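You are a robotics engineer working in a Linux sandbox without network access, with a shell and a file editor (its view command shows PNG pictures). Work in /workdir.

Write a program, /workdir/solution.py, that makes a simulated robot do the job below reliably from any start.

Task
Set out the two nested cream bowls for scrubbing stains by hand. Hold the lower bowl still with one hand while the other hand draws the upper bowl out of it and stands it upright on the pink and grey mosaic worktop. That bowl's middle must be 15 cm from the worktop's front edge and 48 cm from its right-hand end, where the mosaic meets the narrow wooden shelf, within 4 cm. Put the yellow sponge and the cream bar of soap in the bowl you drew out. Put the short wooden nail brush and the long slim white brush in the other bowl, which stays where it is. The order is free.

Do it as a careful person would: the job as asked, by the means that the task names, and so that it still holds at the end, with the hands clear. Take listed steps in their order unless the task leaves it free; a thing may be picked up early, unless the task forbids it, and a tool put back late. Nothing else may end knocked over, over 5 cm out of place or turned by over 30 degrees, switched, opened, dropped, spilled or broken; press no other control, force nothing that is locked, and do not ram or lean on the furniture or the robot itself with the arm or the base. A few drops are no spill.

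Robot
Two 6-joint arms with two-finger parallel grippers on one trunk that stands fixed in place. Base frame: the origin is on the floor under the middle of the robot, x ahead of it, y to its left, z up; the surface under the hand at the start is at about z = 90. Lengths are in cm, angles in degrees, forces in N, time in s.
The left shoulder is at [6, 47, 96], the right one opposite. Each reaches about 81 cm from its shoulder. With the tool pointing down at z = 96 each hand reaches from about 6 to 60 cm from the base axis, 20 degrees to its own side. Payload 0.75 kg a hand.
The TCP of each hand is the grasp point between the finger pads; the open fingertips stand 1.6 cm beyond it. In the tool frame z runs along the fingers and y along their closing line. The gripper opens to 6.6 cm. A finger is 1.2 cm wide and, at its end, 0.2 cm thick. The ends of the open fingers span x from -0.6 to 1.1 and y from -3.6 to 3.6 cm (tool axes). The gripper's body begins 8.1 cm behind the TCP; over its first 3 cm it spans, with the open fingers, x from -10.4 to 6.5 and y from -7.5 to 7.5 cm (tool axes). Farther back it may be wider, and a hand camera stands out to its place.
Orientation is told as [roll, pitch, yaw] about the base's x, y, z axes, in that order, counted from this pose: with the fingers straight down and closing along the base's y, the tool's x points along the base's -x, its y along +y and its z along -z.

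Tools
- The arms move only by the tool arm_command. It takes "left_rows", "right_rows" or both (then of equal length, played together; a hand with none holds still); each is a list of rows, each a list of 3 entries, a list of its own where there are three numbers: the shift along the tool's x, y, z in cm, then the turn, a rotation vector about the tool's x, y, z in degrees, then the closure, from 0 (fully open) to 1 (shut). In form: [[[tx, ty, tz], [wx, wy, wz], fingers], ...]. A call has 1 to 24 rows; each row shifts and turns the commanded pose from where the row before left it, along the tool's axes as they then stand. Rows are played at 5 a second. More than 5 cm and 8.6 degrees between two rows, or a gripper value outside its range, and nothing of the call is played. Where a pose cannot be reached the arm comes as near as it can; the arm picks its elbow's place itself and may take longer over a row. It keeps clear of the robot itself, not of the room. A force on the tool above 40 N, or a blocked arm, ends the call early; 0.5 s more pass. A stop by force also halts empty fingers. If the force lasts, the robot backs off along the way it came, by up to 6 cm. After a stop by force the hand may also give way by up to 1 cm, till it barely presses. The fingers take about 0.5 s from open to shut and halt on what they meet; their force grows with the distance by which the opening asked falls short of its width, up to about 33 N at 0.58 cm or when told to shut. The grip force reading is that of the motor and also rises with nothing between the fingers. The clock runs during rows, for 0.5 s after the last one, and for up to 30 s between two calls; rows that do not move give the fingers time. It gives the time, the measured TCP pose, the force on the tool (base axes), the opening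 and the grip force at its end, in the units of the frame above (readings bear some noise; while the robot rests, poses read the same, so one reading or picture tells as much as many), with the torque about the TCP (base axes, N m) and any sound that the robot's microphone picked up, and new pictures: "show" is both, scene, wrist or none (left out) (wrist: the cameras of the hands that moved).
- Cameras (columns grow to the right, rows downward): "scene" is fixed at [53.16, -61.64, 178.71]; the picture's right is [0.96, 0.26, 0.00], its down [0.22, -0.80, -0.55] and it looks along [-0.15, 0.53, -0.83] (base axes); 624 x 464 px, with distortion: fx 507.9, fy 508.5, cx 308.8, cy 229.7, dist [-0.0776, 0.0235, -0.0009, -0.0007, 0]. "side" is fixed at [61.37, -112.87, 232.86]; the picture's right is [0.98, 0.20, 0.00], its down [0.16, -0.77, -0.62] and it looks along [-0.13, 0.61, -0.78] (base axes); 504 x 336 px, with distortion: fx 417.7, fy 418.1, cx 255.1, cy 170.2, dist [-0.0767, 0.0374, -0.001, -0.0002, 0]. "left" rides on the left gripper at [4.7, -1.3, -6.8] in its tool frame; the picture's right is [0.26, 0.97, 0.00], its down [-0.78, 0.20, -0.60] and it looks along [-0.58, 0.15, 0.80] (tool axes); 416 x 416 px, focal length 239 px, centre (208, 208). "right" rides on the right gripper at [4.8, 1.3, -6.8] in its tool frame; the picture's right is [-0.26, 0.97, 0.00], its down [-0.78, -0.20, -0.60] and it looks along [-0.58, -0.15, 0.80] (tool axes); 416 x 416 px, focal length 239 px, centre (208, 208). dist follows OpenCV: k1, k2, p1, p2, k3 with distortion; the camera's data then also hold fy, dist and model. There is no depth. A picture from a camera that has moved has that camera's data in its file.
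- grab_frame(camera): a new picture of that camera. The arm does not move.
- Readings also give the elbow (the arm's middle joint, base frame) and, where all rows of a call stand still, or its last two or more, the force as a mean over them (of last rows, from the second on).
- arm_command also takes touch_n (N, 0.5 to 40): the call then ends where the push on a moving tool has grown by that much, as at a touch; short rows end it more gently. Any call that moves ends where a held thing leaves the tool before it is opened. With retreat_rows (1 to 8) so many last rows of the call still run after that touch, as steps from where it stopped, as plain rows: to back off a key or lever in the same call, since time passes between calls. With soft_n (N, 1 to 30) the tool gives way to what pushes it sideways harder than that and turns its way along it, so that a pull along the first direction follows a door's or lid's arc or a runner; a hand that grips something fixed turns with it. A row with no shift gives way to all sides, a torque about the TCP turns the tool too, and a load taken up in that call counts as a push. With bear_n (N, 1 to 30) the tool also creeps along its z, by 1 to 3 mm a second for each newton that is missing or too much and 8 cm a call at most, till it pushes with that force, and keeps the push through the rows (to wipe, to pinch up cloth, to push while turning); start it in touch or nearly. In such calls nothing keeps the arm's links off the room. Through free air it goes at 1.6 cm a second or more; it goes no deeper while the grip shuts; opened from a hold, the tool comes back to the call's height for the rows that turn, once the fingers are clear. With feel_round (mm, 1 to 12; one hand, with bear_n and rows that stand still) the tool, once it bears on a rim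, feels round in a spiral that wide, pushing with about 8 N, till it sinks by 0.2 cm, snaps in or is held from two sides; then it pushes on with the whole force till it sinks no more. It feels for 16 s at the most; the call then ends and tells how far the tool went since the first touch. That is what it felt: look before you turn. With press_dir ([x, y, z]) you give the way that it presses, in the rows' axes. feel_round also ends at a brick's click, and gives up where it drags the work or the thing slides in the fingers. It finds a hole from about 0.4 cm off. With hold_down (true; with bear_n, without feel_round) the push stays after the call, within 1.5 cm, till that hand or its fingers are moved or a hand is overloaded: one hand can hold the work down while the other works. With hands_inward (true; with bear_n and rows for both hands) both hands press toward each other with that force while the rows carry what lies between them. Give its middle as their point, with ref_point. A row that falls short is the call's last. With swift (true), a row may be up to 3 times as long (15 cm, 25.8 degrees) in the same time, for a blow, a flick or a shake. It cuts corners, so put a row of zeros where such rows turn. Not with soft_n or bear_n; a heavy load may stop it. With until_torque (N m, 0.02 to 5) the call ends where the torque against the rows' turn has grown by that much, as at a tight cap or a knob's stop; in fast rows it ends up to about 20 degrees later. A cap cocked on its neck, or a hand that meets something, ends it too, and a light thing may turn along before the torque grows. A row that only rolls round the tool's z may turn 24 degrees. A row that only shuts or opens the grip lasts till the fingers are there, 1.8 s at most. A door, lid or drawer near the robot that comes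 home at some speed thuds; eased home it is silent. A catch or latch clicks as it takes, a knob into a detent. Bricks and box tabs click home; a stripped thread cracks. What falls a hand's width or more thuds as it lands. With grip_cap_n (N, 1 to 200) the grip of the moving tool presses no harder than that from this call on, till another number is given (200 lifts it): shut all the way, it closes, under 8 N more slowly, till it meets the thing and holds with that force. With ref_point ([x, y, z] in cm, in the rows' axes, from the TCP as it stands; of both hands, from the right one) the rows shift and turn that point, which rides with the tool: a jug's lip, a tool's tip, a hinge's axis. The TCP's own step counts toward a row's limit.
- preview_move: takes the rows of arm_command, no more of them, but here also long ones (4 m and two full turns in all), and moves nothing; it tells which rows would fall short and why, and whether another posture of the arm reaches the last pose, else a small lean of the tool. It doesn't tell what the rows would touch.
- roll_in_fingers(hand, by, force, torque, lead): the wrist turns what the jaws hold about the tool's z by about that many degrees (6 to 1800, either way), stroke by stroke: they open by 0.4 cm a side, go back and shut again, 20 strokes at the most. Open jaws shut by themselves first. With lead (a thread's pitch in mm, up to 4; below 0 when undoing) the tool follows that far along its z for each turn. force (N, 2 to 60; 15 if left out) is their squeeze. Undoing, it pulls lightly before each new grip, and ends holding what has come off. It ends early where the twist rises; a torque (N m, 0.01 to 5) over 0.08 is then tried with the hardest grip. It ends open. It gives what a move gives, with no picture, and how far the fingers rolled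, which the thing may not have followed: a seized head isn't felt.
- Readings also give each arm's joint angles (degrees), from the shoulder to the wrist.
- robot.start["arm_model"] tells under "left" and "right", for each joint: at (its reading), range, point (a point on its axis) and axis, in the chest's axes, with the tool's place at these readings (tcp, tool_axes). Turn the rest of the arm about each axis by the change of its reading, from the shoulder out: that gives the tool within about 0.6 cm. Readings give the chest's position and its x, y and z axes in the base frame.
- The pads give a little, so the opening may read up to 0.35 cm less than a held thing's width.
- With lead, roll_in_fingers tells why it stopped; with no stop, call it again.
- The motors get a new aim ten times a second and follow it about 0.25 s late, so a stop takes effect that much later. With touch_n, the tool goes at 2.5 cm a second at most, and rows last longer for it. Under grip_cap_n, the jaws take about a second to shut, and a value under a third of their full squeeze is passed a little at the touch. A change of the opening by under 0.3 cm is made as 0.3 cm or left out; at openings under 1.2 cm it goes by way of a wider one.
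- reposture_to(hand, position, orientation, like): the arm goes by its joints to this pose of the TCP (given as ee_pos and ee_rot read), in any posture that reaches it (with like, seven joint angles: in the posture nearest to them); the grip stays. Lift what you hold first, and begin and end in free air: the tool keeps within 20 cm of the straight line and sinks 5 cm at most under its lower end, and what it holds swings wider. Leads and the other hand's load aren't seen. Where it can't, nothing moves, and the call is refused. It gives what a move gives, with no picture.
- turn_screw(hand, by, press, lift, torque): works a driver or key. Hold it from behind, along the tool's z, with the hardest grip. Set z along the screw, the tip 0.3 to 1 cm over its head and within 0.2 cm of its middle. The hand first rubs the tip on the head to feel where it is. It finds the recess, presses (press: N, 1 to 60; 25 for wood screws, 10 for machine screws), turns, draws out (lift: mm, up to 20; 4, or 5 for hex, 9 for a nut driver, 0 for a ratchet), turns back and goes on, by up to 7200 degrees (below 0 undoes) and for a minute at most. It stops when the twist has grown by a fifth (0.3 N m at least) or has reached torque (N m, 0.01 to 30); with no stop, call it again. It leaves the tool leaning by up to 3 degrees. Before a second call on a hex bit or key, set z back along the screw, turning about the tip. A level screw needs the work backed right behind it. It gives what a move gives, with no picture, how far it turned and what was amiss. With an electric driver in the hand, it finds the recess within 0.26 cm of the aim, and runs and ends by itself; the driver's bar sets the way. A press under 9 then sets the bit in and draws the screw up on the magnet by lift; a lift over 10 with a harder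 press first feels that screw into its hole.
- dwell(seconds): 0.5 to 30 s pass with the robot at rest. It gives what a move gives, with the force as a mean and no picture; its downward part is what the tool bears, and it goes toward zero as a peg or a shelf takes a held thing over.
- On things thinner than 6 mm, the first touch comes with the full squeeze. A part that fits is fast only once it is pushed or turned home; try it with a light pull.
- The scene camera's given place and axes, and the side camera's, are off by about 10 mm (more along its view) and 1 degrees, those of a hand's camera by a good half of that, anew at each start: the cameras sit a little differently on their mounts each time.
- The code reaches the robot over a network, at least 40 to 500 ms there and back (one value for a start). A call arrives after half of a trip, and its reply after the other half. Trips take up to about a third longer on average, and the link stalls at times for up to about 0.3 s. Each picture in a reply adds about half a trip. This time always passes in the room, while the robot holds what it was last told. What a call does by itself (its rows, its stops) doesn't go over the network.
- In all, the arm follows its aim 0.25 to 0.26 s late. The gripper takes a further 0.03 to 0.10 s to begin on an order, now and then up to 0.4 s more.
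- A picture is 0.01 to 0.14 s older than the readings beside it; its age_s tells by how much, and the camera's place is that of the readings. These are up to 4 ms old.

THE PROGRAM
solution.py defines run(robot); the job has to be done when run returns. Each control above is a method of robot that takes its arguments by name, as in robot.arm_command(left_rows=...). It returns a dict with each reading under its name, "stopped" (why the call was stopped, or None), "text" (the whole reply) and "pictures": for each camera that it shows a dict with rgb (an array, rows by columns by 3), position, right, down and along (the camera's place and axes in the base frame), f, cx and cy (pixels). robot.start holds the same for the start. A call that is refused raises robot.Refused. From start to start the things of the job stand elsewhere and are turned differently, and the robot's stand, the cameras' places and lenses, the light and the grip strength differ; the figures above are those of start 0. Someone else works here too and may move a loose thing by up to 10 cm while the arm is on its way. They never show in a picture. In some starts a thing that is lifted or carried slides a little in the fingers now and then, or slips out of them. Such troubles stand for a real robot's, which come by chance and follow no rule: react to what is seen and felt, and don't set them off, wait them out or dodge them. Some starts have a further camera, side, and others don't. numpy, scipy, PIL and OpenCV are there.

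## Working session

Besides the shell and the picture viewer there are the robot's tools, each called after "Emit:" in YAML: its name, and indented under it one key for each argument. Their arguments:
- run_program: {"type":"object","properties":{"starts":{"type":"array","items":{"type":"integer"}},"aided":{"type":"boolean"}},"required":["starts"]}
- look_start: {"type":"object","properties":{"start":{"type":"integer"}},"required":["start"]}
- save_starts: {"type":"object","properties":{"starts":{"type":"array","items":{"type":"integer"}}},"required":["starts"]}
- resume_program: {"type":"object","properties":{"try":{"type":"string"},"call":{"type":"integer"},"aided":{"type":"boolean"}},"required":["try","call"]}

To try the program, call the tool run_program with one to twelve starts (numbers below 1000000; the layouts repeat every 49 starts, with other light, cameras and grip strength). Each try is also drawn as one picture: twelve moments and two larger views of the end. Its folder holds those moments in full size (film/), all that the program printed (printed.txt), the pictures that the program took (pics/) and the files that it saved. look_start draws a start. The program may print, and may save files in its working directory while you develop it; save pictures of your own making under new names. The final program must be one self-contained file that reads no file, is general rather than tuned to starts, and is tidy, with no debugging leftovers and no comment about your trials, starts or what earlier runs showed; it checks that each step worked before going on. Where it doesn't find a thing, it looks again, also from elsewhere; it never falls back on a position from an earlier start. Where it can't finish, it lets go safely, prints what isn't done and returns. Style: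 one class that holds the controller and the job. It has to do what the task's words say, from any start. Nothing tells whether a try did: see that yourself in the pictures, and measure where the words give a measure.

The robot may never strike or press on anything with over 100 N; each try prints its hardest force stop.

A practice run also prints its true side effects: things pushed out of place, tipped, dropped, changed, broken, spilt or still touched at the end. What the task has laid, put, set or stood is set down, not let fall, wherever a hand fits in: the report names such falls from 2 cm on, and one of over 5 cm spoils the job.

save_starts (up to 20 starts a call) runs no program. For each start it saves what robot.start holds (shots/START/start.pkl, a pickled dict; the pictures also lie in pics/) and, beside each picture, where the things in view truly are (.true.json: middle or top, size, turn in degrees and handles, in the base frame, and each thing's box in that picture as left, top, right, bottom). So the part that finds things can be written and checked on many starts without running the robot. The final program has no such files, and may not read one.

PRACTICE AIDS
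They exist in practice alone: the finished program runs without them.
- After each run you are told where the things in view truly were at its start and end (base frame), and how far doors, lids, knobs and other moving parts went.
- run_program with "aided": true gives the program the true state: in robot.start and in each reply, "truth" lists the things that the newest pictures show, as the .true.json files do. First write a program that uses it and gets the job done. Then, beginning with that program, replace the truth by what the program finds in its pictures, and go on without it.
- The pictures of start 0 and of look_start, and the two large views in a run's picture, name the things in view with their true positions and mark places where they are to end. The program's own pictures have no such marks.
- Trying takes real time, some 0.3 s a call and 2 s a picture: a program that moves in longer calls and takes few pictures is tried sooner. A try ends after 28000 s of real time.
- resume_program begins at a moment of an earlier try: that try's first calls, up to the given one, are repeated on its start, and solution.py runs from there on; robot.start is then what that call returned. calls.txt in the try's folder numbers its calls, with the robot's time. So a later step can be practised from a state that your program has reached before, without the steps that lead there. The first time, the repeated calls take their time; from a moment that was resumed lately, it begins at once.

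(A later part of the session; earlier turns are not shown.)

```bash
cd /workdir && ls && wc -l src/*.py && cat mk.sh && cat src/f_draw.py
```

```text
arr1.py
arr2.py
arr3.py
base_exp.py
bundle.py
carry.py
clean_026.py
cmdpose.py
crops.py
data
det1.py
dl.py
dv.sh
ed.py
edge1.py
edge2.py
ev1.py
ev2.py
ev3.py
feat1.py
fing.pkl
fing.py
fing2.py
fing3.py
fing4.py
fing5.py
fing6.py
fl1.py
fr4.py
fr5.py
fric.py
fric2.py
fric3.py
geo.py
gr1.py
grid.py
gw1.py
inhand.py
kin.pkl
kin1.py
kin2.py
lattice.py
lp.py
map.pkl
mk.sh
mkmap.py
mkrec.py
mkshots.py
mkwb.py
mnt1.py
mont.py
mv1.py
occ1.py
occ2.py
offl.py
p1.py
p2.py
p3.py
p4.py
p5.py
p6.py
p7.py
p8.py
p9.py
pert.py
pics
plan1.py
plan2.py
plan3.py
plan4.py
plan5.py
plan6.py
prof.py
reg1.py
reg2.py
reg3.py
reg4.py
replay.py
rim1.py
rim2.py
rim3.py
rp.py
rp2.py
runs
shape1.py
shots
show1.py
slips.py
slips2.py
solution.py
sp1.py
sp2.py
sp3.py
spst.py
src
src_021
src_024
src_027
src_029
src_033
start0
stat1.py
summ.py
summ2.py
summ3.py
t1.py
t2.py
t3.py
til.py
til2.py
tip2.py
tipst.py
tr1.py
tr2.py
unused.py
up1.py
up2.py
up3.py
up4.py
v
wb1.py
wb2.py
wb3.py
wb4.py
wb5.py
wb6.py
wb7.py
wb8.py
   326 src/a_mosaic.py
    68 src/b_fingers.py
   318 src/c1_colour.py
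    72 src/c2_room.py
   149 src/d2_see.py
   352 src/d_control.py
   136 src/e_plan.py
   206 src/f_draw.py
   167 src/g_job.py
     9 src/x_after.py
    71 src/x_dev.py
    23 src/x_drop.py
    11 src/x_edge.py
    29 src/x_exp1.py
    42 src/x_exp2.py
    52 src/x_exp3.py
    26 src/x_exp4.py
    53 src/x_exp5.py
    34 src/x_exp6.py
    22 src/x_exp7.py
    15 src/x_exp8.py
     9 src/x_sync.py
  2190 total
cd /workdir/src; cat a_mosaic.py b_fingers.py c1_colour.py c2_room.py d_control.py d2_see.py e_plan.py f_draw.py $(ls g_job.py 2>/dev/null) "$@" > ../solution.py

    # ------------------------------------------------------------ the bowls

    def rim_grasps(self, goal):
        """Ways for the left hand to take the upper bowl by its wall and stand it at the goal."""
        bowl = self.things['upper bowl'][0]
        facing = self.facing('left', bowl)
        for side, tilt, sweep, flip in product(range(-60, 61, 10), (14, 18, 22), range(-36, 37, 12), (-90, 90)):
            out = heading(facing + 180 + side)
            axes = attitude(-out * tilt, facing + 180 + side + flip) @ turn([0, sweep, 0])
            tip = 7.2 * out + 5.9 * UP + axes[:, 2] * (0.95 - 0.5 * abs(axes[2, 0])) / -axes[2, 2]
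            cost = (sweep / 25) ** 2 + ((tilt - 14) / 6) ** 2 + self.effort('left', bowl + tip, axes)
            if cost < 8:
                cost += self.effort('left', bowl + tip + 6 * UP, axes) + self.effort('left', goal + tip + 9 * UP, axes)
                cost += 8 * max(0, 0.45 - self.outlook('left', bowl + tip, axes)) + self.doubt(bowl + tip, axes)
                cost += self.crowding((bowl + tip, axes), 2.6, BOWLS if self.nested else ['upper bowl'])
                yield Grasp(cost, (bowl + tip, axes), 2.6, (tip, axes), (bowl + tip - 5 * axes[:, 2], axes))

    def holds(self):
        """Ways for the right hand to hold the lower bowl's rim: their cost, outward direction and tool axes."""
        bowl = self.things['lower bowl'][0]
        for azimuth, flip in product(range(-170, -49, 10), (-90, 90)):
            out = heading(azimuth)
            axes = attitude(-out * HOLD_TILT, azimuth + flip)
            place = bowl + RIM_RADIUS * out + RIM_HEIGHT * UP
            cost = self.effort('right', place, axes) + self.effort('right', place - 5 * axes[:, 2], axes)
            cost += 8 * max(0, 0.45 - self.outlook('right', place, axes)) + self.doubt(place, axes)
            yield cost, out, axes

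    def choose_draw(self, goal):
        """The left hand's grasp and the right hand's hold, as far apart as is comfortable."""
        options = []
        for grasp in sorted(self.rim_grasps(goal), key=lambda grasp: grasp.cost)[:25]:
            left = cKDTree(placed(gripper_points(grasp.opening), grasp.pose))
            for cost, out, axes in sorted(self.holds(), key=lambda hold: hold[0])[:8]:
                place = self.things['lower bowl'][0] + RIM_RADIUS * out + RIM_HEIGHT * UP
                gap = left.query(placed(gripper_points(2.0), (place, axes))[::3])[0].min()
                cost += grasp.cost + 2 * (1 + out @ unit(grasp.grip[0] * [1, 1, 0])) + max(0, 7 - gap) ** 2 / 2
                options.append((cost, grasp, out, axes))
        if not options:
            raise RuntimeError('the bowls are out of reach')
        return min(options, key=lambda option: option[0])[1:]

    def at_rim(self, hold, radius, height):
        """The right hand's pose with its inner fingertip this far from the lower bowl's middle, at this height."""
        out, axes = hold
        across = axes[:, 1] * np.sign(axes[:, 1] @ out)
        return self.things['lower bowl'][0] + radius * out + height * UP + across * self.width('right') / 2, axes

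    def inner_tip(self, hold):
        """The radius and the height of the right hand's inner fingertip."""
        place, axes = self.pose('right')
        tip = place - self.at_rim((hold[0], axes), 0, 0)[0]
        return tip @ hold[0], tip[2]

    def on_rim(self, hold):
        return 6.62 < self.inner_tip(hold)[1] < 7.2

    def press_on_rim(self, hold):
        """Rest the right hand's inner fingertip on the lower bowl's rim, which is felt by its height."""
        radius = 7.28
        for _ in range(5):
            if self.inner_tip(hold)[1] < 7.25:
                self.shift('right', 0.7 * UP, rest=1)
            self.settle('right', *self.at_rim(hold, radius, 7.3), 0.07)
            for height, held_up in ((7.0, 0.5), (6.8, 0.26), (6.6, 0.17), (6.5, 0.17)):
                self.nudge('right', *self.at_rim(hold, radius, height), rest=1)
                if self.inner_tip(hold)[1] > height + held_up:
                    break
            reached, height = self.inner_tip(hold)
            if self.on_rim(hold) and reached < radius + 0.17:
                return True
            if not self.on_rim(hold):
                radius = reached + (0.17 if height > RIM_HEIGHT else -0.22)
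        return self.on_rim(hold)

    def hold_lower_bowl(self, hold):
        """Slide the upper bowl aside in its play, which uncovers the lower bowl's rim, and press on that."""
        self.load['right'] = 'lower bowl'
        self.set_fingers('right', 1.4)
        self.move('right', self.at_rim(hold, 11, 13))
        views = self.locate('right')
        if not (views and self.watch_bowl('lower bowl', views)
                and self.settle('right', *self.at_rim(hold, 8.7, 8.2), 0.3)
                and self.watch_bowl('lower bowl', self.look('right'))):
            return False
        self.settle('right', *self.at_rim(hold, 7.7, 7.55))
        self.settle('right', *self.at_rim(hold, 6.7, 7.5), 0.1, step=0.4)
        self.things['upper bowl'] = self.things['lower bowl'][0] + NEST * UP - 0.4 * hold[0], np.eye(3)
        self.settle('right', *self.at_rim(hold, 7.35, 7.45))
        return self.watch_bowl('lower bowl', self.look('right'), 0.1) and self.press_on_rim(hold)

    def grip_upper_bowl(self, grasp):
        """Take the upper bowl's wall deep between the left hand's fingers; less deep if they don't shut on it."""
        def back(by):
            tip, axes = grasp.grip
            return self.things['upper bowl'][0] + tip - by * axes[:, 2], axes

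        self.move('left', back(7), width=grasp.opening)
        lower = self.things['lower bowl']
        views = self.locate('left')
        if not (views and self.settle('left', *back(3.2), 0.3)
                and self.watch_bowl('upper bowl', self.look('left') or views)):
            return False
        if self.load['right']:
            self.things['lower bowl'] = lower
        for short in (0, 0.4, 1.0):
            if not (self.settle('left', *back(1.0), 0.2) and self.settle('left', *back(short), 0.1)):
                return False
            self.set_fingers('left', 0, rest=4, grip_cap_n=200)
            if self.width('left') < 0.7:
                return self.width('left') > 0.15
            self.set_fingers('left', grasp.opening)
        return False

    def tip_upper_bowl(self, hold, angle, rise):
        """Tilt the upper bowl about the far side of the lower one's rim, so that the near side lifts off it."""
        pivot = self.things['lower bowl'][0] - 7.3 * hold[0] + RIM_HEIGHT * UP
        (place, axes), swing = self.pose('left'), turn(np.cross(hold[0], UP) * angle)
        self.nudge('left', pivot + swing @ (place - pivot) + rise * UP, swing @ axes, step=0.4, rest=1)

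    def pinch_lower_bowl(self, hold, pressed_at):
        """Ease the upper bowl up till the right hand's inner finger fits in, and take the lower rim between the
        fingers. If that fails, the upper bowl is let down again."""
        if not self.on_rim(hold):
            if not (self.watch_bowl('lower bowl', self.look('right'), 0.1) and self.press_on_rim(hold)):
                return False
            pressed_at = self.inner_tip(hold)[0]
        start = self.pose('left')
        self.tip_upper_bowl(hold, 12, 1.3)
        # Where the bowl has given way, the finger on its rim has gone along.
        place, axes = self.things['lower bowl']
        self.things['lower bowl'] = place + min(self.inner_tip(hold)[0] - pressed_at, 0) * hold[0], axes
        for depth in (6.5, 6.2):
            if self.width('left') < 0.15:
                return False
            self.settle('right', *self.at_rim(hold, self.inner_tip(hold)[0], 7.3), 0.2)
            self.settle('right', *self.at_rim(hold, depth, 7.25), 0.2)
            self.settle('right', *self.at_rim(hold, depth, 6.55), 0.17)
            if self.inner_tip(hold)[1] < 6.72:
                self.set_fingers('right', 0, rest=4, grip_cap_n=6)
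                if 0.3 < self.width('right') < 1.2:
                    return True
                self.set_fingers('right', 1.4)
                break
        self.withdraw('right', 3)
        self.move('left', start, step=0.4)
        return False

    def choose_goal(self):
        """The place for the upper bowl: near the goal, with room for the fingers at the things around it."""
        others = [placed(SKINS[name], pose) for name, pose in self.things.items()
                  if 'upper bowl' not in (name, self.holder.get(name))]
        places = GOAL + box_points(*[np.arange(-12, 12.1, 0.4)] * 2, [0])
        places = places[on_mosaic(places, -5)]
        room = cKDTree(np.vstack(others)[:, :2]).query(places[:, :2])[0] - RIM_RADIUS
        off = np.linalg.norm(places - GOAL, axis=1)
        cost = off ** 2 / 4 + 3 * np.maximum(off - 1.8, 0) + np.maximum(5.5 - room, 0) ** 2 / 2 + 1000 * (room < 0.2)
        return places[cost.argmin()]

    def carry_bowl(self, grasp):
        """Lift the upper bowl clear and stand it at the goal. The hand tilts against the bowl's droop."""
        tip, axes = grasp.grip
        against = np.cross(UP, unit(tip * [1, 1, 0]))

        def over(place, height, droop=5.0):
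            return place * [1, 1, 0] + tip + height * UP, turn(against * droop) @ axes

        start = self.things['upper bowl'][0]
        height = RIM_HEIGHT + 2.2 if self.nested else 4.5
        self.load['left'], self.grip['left'] = 'upper bowl', over(np.zeros(3), 0)
        if not (self.move('left', over(start, height), step=0.4) and self.holding('left')):
            self.lower('left', start + tip)
            return
        self.nested = False
        views = self.fixed_views()
        for name in ('sponge', 'soap'):
            if name in self.things and name not in self.holder:
                self.recognise(name, views, self.things[name][0])
        goal = self.choose_goal()
        self.move('left', over(goal, height), over(goal, 4), step=1.5)
        if self.holding('left'):
            self.look('left')
            self.settle('left', *over(goal, 1.5, 3), 0.3, step=0.8)
            self.lower('left', goal + tip)

    def move_upper_bowl(self):
        """One attempt to bring the upper bowl to the goal, with the lower one held while they are nested."""
        goal = self.choose_goal()
        if self.nested:
            grasp, *hold = self.choose_draw(goal)
            held, pressed_at = self.hold_lower_bowl(hold), self.inner_tip(hold)[0]
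            taken = held and self.grip_upper_bowl(grasp)
            held = held and (not taken or self.pinch_lower_bowl(hold, pressed_at))
        else:
            grasp = min(self.rim_grasps(goal), key=lambda option: option.cost)
            held, taken = True, self.grip_upper_bowl(grasp)
        if held and taken:
            self.carry_bowl(grasp)
        else:
            self.failures.append(grasp.pose if held else self.at_rim(hold, RIM_RADIUS, RIM_HEIGHT))
        for hand, width in (('left', grasp.opening), ('right', 1.6)):
            if self.width(hand) < FULL_WIDTH - 1:
                self.let_go(hand, width)
                self.withdraw(hand, 4)
        self.review(bowls_handled=True)
```

```bash
cd /workdir && cat src/e_plan.py src/g_job.py
```

```text
    # ------------------------------------------------------------ planning

    def room(self, points, without=()):
        """The least distance of the points from the things."""
        return min([distance(name, pose, points).min() for name, pose in self.things.items() if name not in without],
                   default=9.0)

    def safe_height(self):
        """At this height hands and loads pass over everything."""
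        tops = [placed(SKINS[name], self.things[name])[:, 2].max() for name in self.holder]
        return max([RIM_HEIGHT + NEST * self.nested, *tops]) + 2

    def outlook(self, hand, place, axes):
        """The share of the hand camera's free view that the mosaic fills."""
        view = {'p': place + axes @ self.mount[hand]['p'], 'R': axes @ self.mount[hand]['R']}
        ground = on_plane(view, SIGHT_LINES)
        free = on_mosaic(ground)
        for name in BOWLS:
            middle = self.things[name][0] + 5 * UP
            free &= np.linalg.norm(on_plane(view, SIGHT_LINES, middle[2]) - middle, axis=1) > RIM_RADIUS
        return free.mean()

    def effort(self, hand, place, axes):
        """What a pose costs for the strain on the arm."""
        strain = self.strain(hand, place, axes)
        return strain ** 2 + 20 * max(0, strain - 0.75) ** 2

    def doubt(self, place, axes):
        """What a pose costs for being like those that have failed."""
        return 3 * sum(np.exp(-np.sum((place - failed) ** 2) / 16 - 4 * np.sum((axes - failed_axes) ** 2))
                       for failed, failed_axes in self.failures)

    def crowding(self, pose, width, without):
        """What it costs that a gripper comes near things or the worktop."""
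        points = placed(gripper_points(width), pose)
        room = min(self.room(points, without), points[:, 2].min() + 0.7)
        return 4 * max(0, 0.9 - room) ** 2 + 30 * max(0, 0.25 - room)

    def way_out(self, hand, pose, width, name, held_at):
        """The cheapest straight way between a hand's pose and the safe height, with or without the thing that
        lies at held_at: its cost and its upper end."""
        place, axes = pose
        load = placed(SKINS[name], held_at)
        lowest = min(load[:, 2].min() - GRIPS[name].swing, placed(gripper_points(width), pose)[:, 2].min())
        rise = self.safe_height() - lowest
        ways = []
        for share in (0, 0.3, 0.6, 1):
            shift = rise * (UP + share * (axes[:, 2] / axes[2, 2] - UP))
            swept = load + np.arange(1.5 / rise, 1, 0.08)[:, None, None] * shift
            cost = self.effort(hand, place + shift, axes) / 2 + 12 * max(0, 0.7 - self.room(swept, [name])) ** 2
            cost += sum(self.crowding((place + part * shift, axes), width, [name]) for part in (0.2, 0.45)) / 2
            ways.append((cost, (place + shift, axes)))
        return min(ways, key=lambda way: way[0])

    def grasps(self, hand, name):
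        """Good ways to take a thing by its long sides, with both fingertips below its top."""
        size, (height, tip_height, openings, offsets, *_) = SIZES[name], GRIPS[name]
        found = []
        for flip, along, across, offset in product((0, 180), range(-60, 61, 10), (0, -8, 8, -16, 16, -24, 24), offsets):
            middle = np.array([offset, np.interp(offset, *HANDLE.T[:2]) * (name == 'white brush'), height])
            lean = np.array([along, across, 0.0])
            axes = attitude(lean, flip)
            lowest = tip_height + 0.5 * abs(axes[2, 0]) + size[1] / 2 * abs(axes[2, 1])
            bite = (height - lowest) / -axes[2, 2]
            pose = composed(self.things[name], (middle + bite * axes[:, 2], axes))
            cost = (along / 60) ** 2 + (across / 16) ** 2 + ((offset - offsets[0]) / 3) ** 2 + self.effort(hand, *pose)
            if cost < 8 and tip_height + size[1] * abs(axes[2, 1]) < size[2] - 0.3:
                square = attitude(lean * [1, 0, 0], flip)
                found.append(Grasp(cost + 8 * max(0, 0.5 - self.outlook(hand, pose[0] + 4 * UP, pose[1])),
                                   pose, openings[0], (middle + bite * square[:, 2], square), None))
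        for grasp in sorted(found, key=lambda grasp: grasp.cost)[:150]:
            extra, opening = min((self.crowding(grasp.pose, opening, [name]) + (openings[0] - opening) / 3, opening)
                                 for opening in openings)
            if grasp.cost + extra < 10:
                way_cost, above = self.way_out(hand, grasp.pose, opening, name, self.things[name])
                cost = grasp.cost + extra + way_cost + self.doubt(*grasp.pose)
                yield grasp._replace(cost=cost, opening=opening, above=above)

    def resting_height(self, name, points):
        """How far a thing's points have to rise to rest on the others or on the worktop."""
        floor = np.max([top(other, pose, points) for other, pose in self.things.items() if other != name], 0)
        return (floor - points[..., 2]).max(-1)

    def spots_in(self, bowl, name):
        """Poses in which a thing rests in a bowl, each with a cost that grows with its height and with its
        distance from the middle."""
        pitches, sides, centring, weight = LAYINGS[name]
        spots = []
        for yaw, pitch, side in product(range(0, 360, 15), pitches, sides):
            axes = turn(UP * yaw) @ turn([0, pitch, 0])
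            middle = axes[:, 2] * SIZES[name][2] / 2
            shifts = box_points(np.arange(-3, 3.1, 0.25), [side], [0]) @ turn(UP * yaw).T
            places = shifts + (self.things[bowl][0] - middle) * [1, 1, 0]
            heights = self.resting_height(name, places[:, None] + SKINS[name] @ axes.T)
            costs = heights + middle[2] + centring * np.linalg.norm(shifts, axis=1)
            spots.append((costs.min(), (places[costs.argmin()] + UP * heights[costs.argmin()], axes)))
        least = min(cost for cost, _ in spots)
        return [(weight * ((cost - least) ** 2 + cost - least), pose) for cost, pose in spots if cost < least + 1.6]

    def spots_aside(self, name):
        """Free places on the worktop near where a thing was."""
        start, axes = self.things[name]
        spots = []
        for shift, yaw in product(box_points(*[np.arange(-15, 16, 3.0)] * 2, [0]), (0, -40, 40)):
            pose = start * [1, 1, 0] + shift, turn(UP * yaw) @ axes
            points = placed(SKINS[name], pose)
            if (on_mosaic(points, -1).all() and self.room(points, [name]) > 2
                    and np.linalg.norm(points[:, :2] - GOAL[:2], axis=1).min() > RIM_RADIUS + 3):
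                spots.append((np.linalg.norm(shift) / 10, pose))
        return spots

    def release(self, hand, name, grip, spots):
        """The best of the spots for a thing in which the hand has the pose grip."""
        width = GRIPS[name].release
        found = []
        for cost, spot in spots:
            pose = composed(spot, grip)
            found.append(Release(cost + self.effort(hand, *pose), pose, width, spot, None))
        found = sorted(found, key=lambda option: option.cost)[:40]
        found = sorted((option._replace(cost=option.cost + self.crowding(option.pose, width, [name])
                                        + 4 * max(0, 0.4 - self.outlook(hand, option.pose[0] + 8 * UP, option.pose[1])))
                        for option in found), key=lambda option: option.cost)[:6]
        ways = [self.way_out(hand, option.pose, width, name, option.spot) for option in found]
        found = [option._replace(cost=option.cost + cost, above=above) for option, (cost, above) in zip(found, ways)]
        return min(found, key=lambda option: option.cost)

    def choose_grasp(self, hand, name, spots):
        """The grasp with which a thing is best taken and laid on one of the spots."""
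        grasps, tried = [], set()
        for grasp in sorted(self.grasps(hand, name), key=lambda grasp: grasp.cost):
            key = tuple(np.r_[grasp.grip[0][0], grasp.grip[1].ravel()].round(1))
            if key not in tried and len(tried) < 16:
                tried.add(key)
                grasps.append(grasp._replace(cost=grasp.cost + self.release(hand, name, grasp.grip, spots).cost))
        return min(grasps, key=lambda grasp: grasp.cost, default=None)

    # ------------------------------------------------------------ the loose things

    def reach_for(self, hand, name, grasp):
        """Bring the open fingers round a thing, watching it on the way. False if it moves or they don't get there."""
        planned = inverse(self.things[name])
        at, above = composed(planned, grasp.pose), composed(planned, grasp.above)
        way, depth = above[0] - at[0], SIZES[name][2] - GRIPS[name].tip_height

        def over(gap):
            """The pose on the way down at which the fingertips are this far above the thing's top."""
            return composed(self.things[name], (at[0] + way * (depth + gap) / way[2], at[1]))

        place, axes = grasp.above
        aside = place + 3 * unit(axes[:, 0] * [1, 1, 0]) * (self.strain(hand, place + 3 * axes[:, 0], axes) < 0.8)
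        self.move(hand, (aside, axes))
        views = self.locate(hand)
        if not (views and self.watch(name, views, either_way=True)):
            return False
        self.move(hand, composed(self.things[name], above), over(1.6), width=grasp.opening, step=1.5)
        return (self.settle(hand, *over(1.1), 0.3) and self.watch(name, self.look(hand), either_way=False)
                and self.settle(hand, *over(0.4), 0.15) and self.settle(hand, *over(-depth), 0.2, step=0.7))

    def shut_on(self, hand, name):
        """Shut the fingers as firmly as suits a thing. False if it isn't between them."""
        self.set_fingers(hand, 0, rest=5, grip_cap_n=GRIPS[name].force)
        self.load[hand] = name
        return self.holding(hand)

    def feels_right(self, hand, name):
        """Whether the thing in the fingers is as wide as usual, or as the last time. Else it has just been tipped
        over, and has to be taken anew as it lies now."""
        expected = np.array([GRIPS[name].width, self.widths.get(name, np.inf)])
        self.widths[name] = self.width(hand)
        return abs(expected - self.width(hand)).min() < 1.3

    def take(self, hand, name, grasp):
        """Pick a thing up. False if it has moved or got away."""
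        planned = inverse(self.things[name])
        reached = self.reach_for(hand, name, grasp)
        if reached and self.shut_on(hand, name) and self.feels_right(hand, name):
            at, above = (composed(self.things[name], composed(planned, pose)) for pose in (grasp.pose, grasp.above))
            self.grip[hand] = grasp.grip
            self.move(hand, between(at, above, 2), above, step=1.2)
        else:
            self.failures.append(grasp.pose)
        taken = self.grip[hand] is not None and self.holding(hand)
        if reached and not taken:
            self.let_go(hand, grasp.opening)
        return taken

    def lay(self, hand, name, spots, bowl):
        """Set the thing in the hand down on the best of the spots, unless it gets away."""
        release = self.release(hand, name, self.grip[hand], spots())
        self.move(hand, release.above, step=2)
        if bowl and self.holding(hand):
            searches = (self.recognise(bowl, views, self.things[bowl][0]) for views in self.sightings())
            if not (self.watch_bowl(bowl, self.locate(hand)) or any(searches)):
                raise RuntimeError(f'the {bowl} was not found')
        if bowl and self.holding(hand):
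            release = self.release(hand, name, self.grip[hand], spots())
            self.move(hand, release.above, step=2)
        if self.holding(hand):
            self.move(hand, between(release.pose, release.above, 3.6), step=1.2)
            self.settle(hand, *between(release.pose, release.above, 2.8), 0.2, step=0.7)
        for _ in range(3):
            self.lower(hand, between(release.pose, release.above, -0.2)[0])
            self.let_go(hand, release.opening)
            self.move(hand, release.above, step=1.2)
            # A thing that has jammed between the open fingers comes along; shutting them tells.
            if not self.shut_on(hand, name):
                break
        self.let_go(hand, FULL_WIDTH)

    def can_make_room(self, name):
        """Whether the upper bowl stands close by a thing and has a better place to go to."""
        place = self.things['upper bowl'][0]
        return (not self.nested and distance(name, self.things[name], place) < RIM_RADIUS + 2.5
                and np.linalg.norm(self.choose_goal() - place) > 1)

    def bring(self, name, bowl=None):
        """One attempt to put a thing into a bowl, or else out of the way."""
        def spots():
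            return self.spots_in(bowl, name) if bowl else self.spots_aside(name)

        hand = ERRANDS[name][0]
        if name == 'white brush':
            self.inspect(hand, name)
        grasp = self.choose_grasp(hand, name, spots())
        if (grasp is None or grasp.cost > 12) and self.can_make_room(name):
            self.move_upper_bowl()
            return
        if grasp is None:
            raise RuntimeError(f'there is no way to take the {name}')
        taken = self.take(hand, name, grasp)
        if taken:
            self.lay(hand, name, spots, bowl)
        if taken and bowl:
            self.check_arrival(hand, name, bowl)
        else:
            self.review()

    # ------------------------------------------------------------ the job

    def undone(self):
        """The things that are not yet where they belong."""
        stands = ('upper bowl' in self.things and not self.nested
                  and np.linalg.norm(self.things['upper bowl'][0] - GOAL) < 3.2)
        return ([] if stands else ['upper bowl']) + [name for name in ERRANDS if name not in self.holder]

    def attempt(self, name):
        """One step toward having a thing in its place: to look for it, to bring it, or to clear that place."""
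        if name in self.lost:
            self.lost.remove(name)
            self.review()
        elif name in ERRANDS:
            self.bring(name, ERRANDS[name][1])
        elif np.linalg.norm(self.choose_goal() - GOAL) > 2.8:
            loose = [name for name in SIZES if name in self.things and name not in self.holder]
            self.bring(min(loose, key=lambda name: distance(name, self.things[name], GOAL)))
        else:
            self.move_upper_bowl()

    def free_hands(self):
        """Set down what the hands hold, and take them clear."""
        for hand in HANDS:
            if self.grip[hand]:
                height = placed(SKINS[self.load[hand]], self.things[self.load[hand]])[:, 2].min()
                self.lower(hand, self.pose(hand)[0] - height * UP)
            if self.load[hand]:
                self.let_go(hand, min(self.width(hand) + 1.5, FULL_WIDTH))
                self.withdraw(hand, 3)
            self.park(hand)

    def work(self):
        """Go on while something is undone and has attempts left. Nothing goes into the bowls while they are nested."""
        self.set_up()
        self.survey()
        attempts = dict.fromkeys(['upper bowl', *ERRANDS], 0)
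        while True:
            names = [name for name in (['upper bowl'] if self.nested else self.undone()) if attempts[name] < ATTEMPTS]
            if not names:
                return
            attempts[names[0]] += 1
            try:
                self.attempt(names[0])
            except (RuntimeError, ValueError, self.robot.Refused) as trouble:
                print(f'Looking again: {trouble}')
                attempts[names[0]] += 1
                self.free_hands()
                self.review(bowls_handled=names[0] == 'upper bowl')

    def run(self):
        """Do the job. However that ends, leave the hands empty and clear, and tell what is not done."""
        try:
            self.work()
        except Exception as trouble:
            print(f'Giving up: {trouble}')
        if self.aim:
            self.free_hands()
        for name in self.undone():
            where = f'in the {ERRANDS[name][1]}' if name in ERRANDS else 'in its place'
            print(f'Not done: the {name} is not {where}')


def run(robot):
    Job(robot).run()
```

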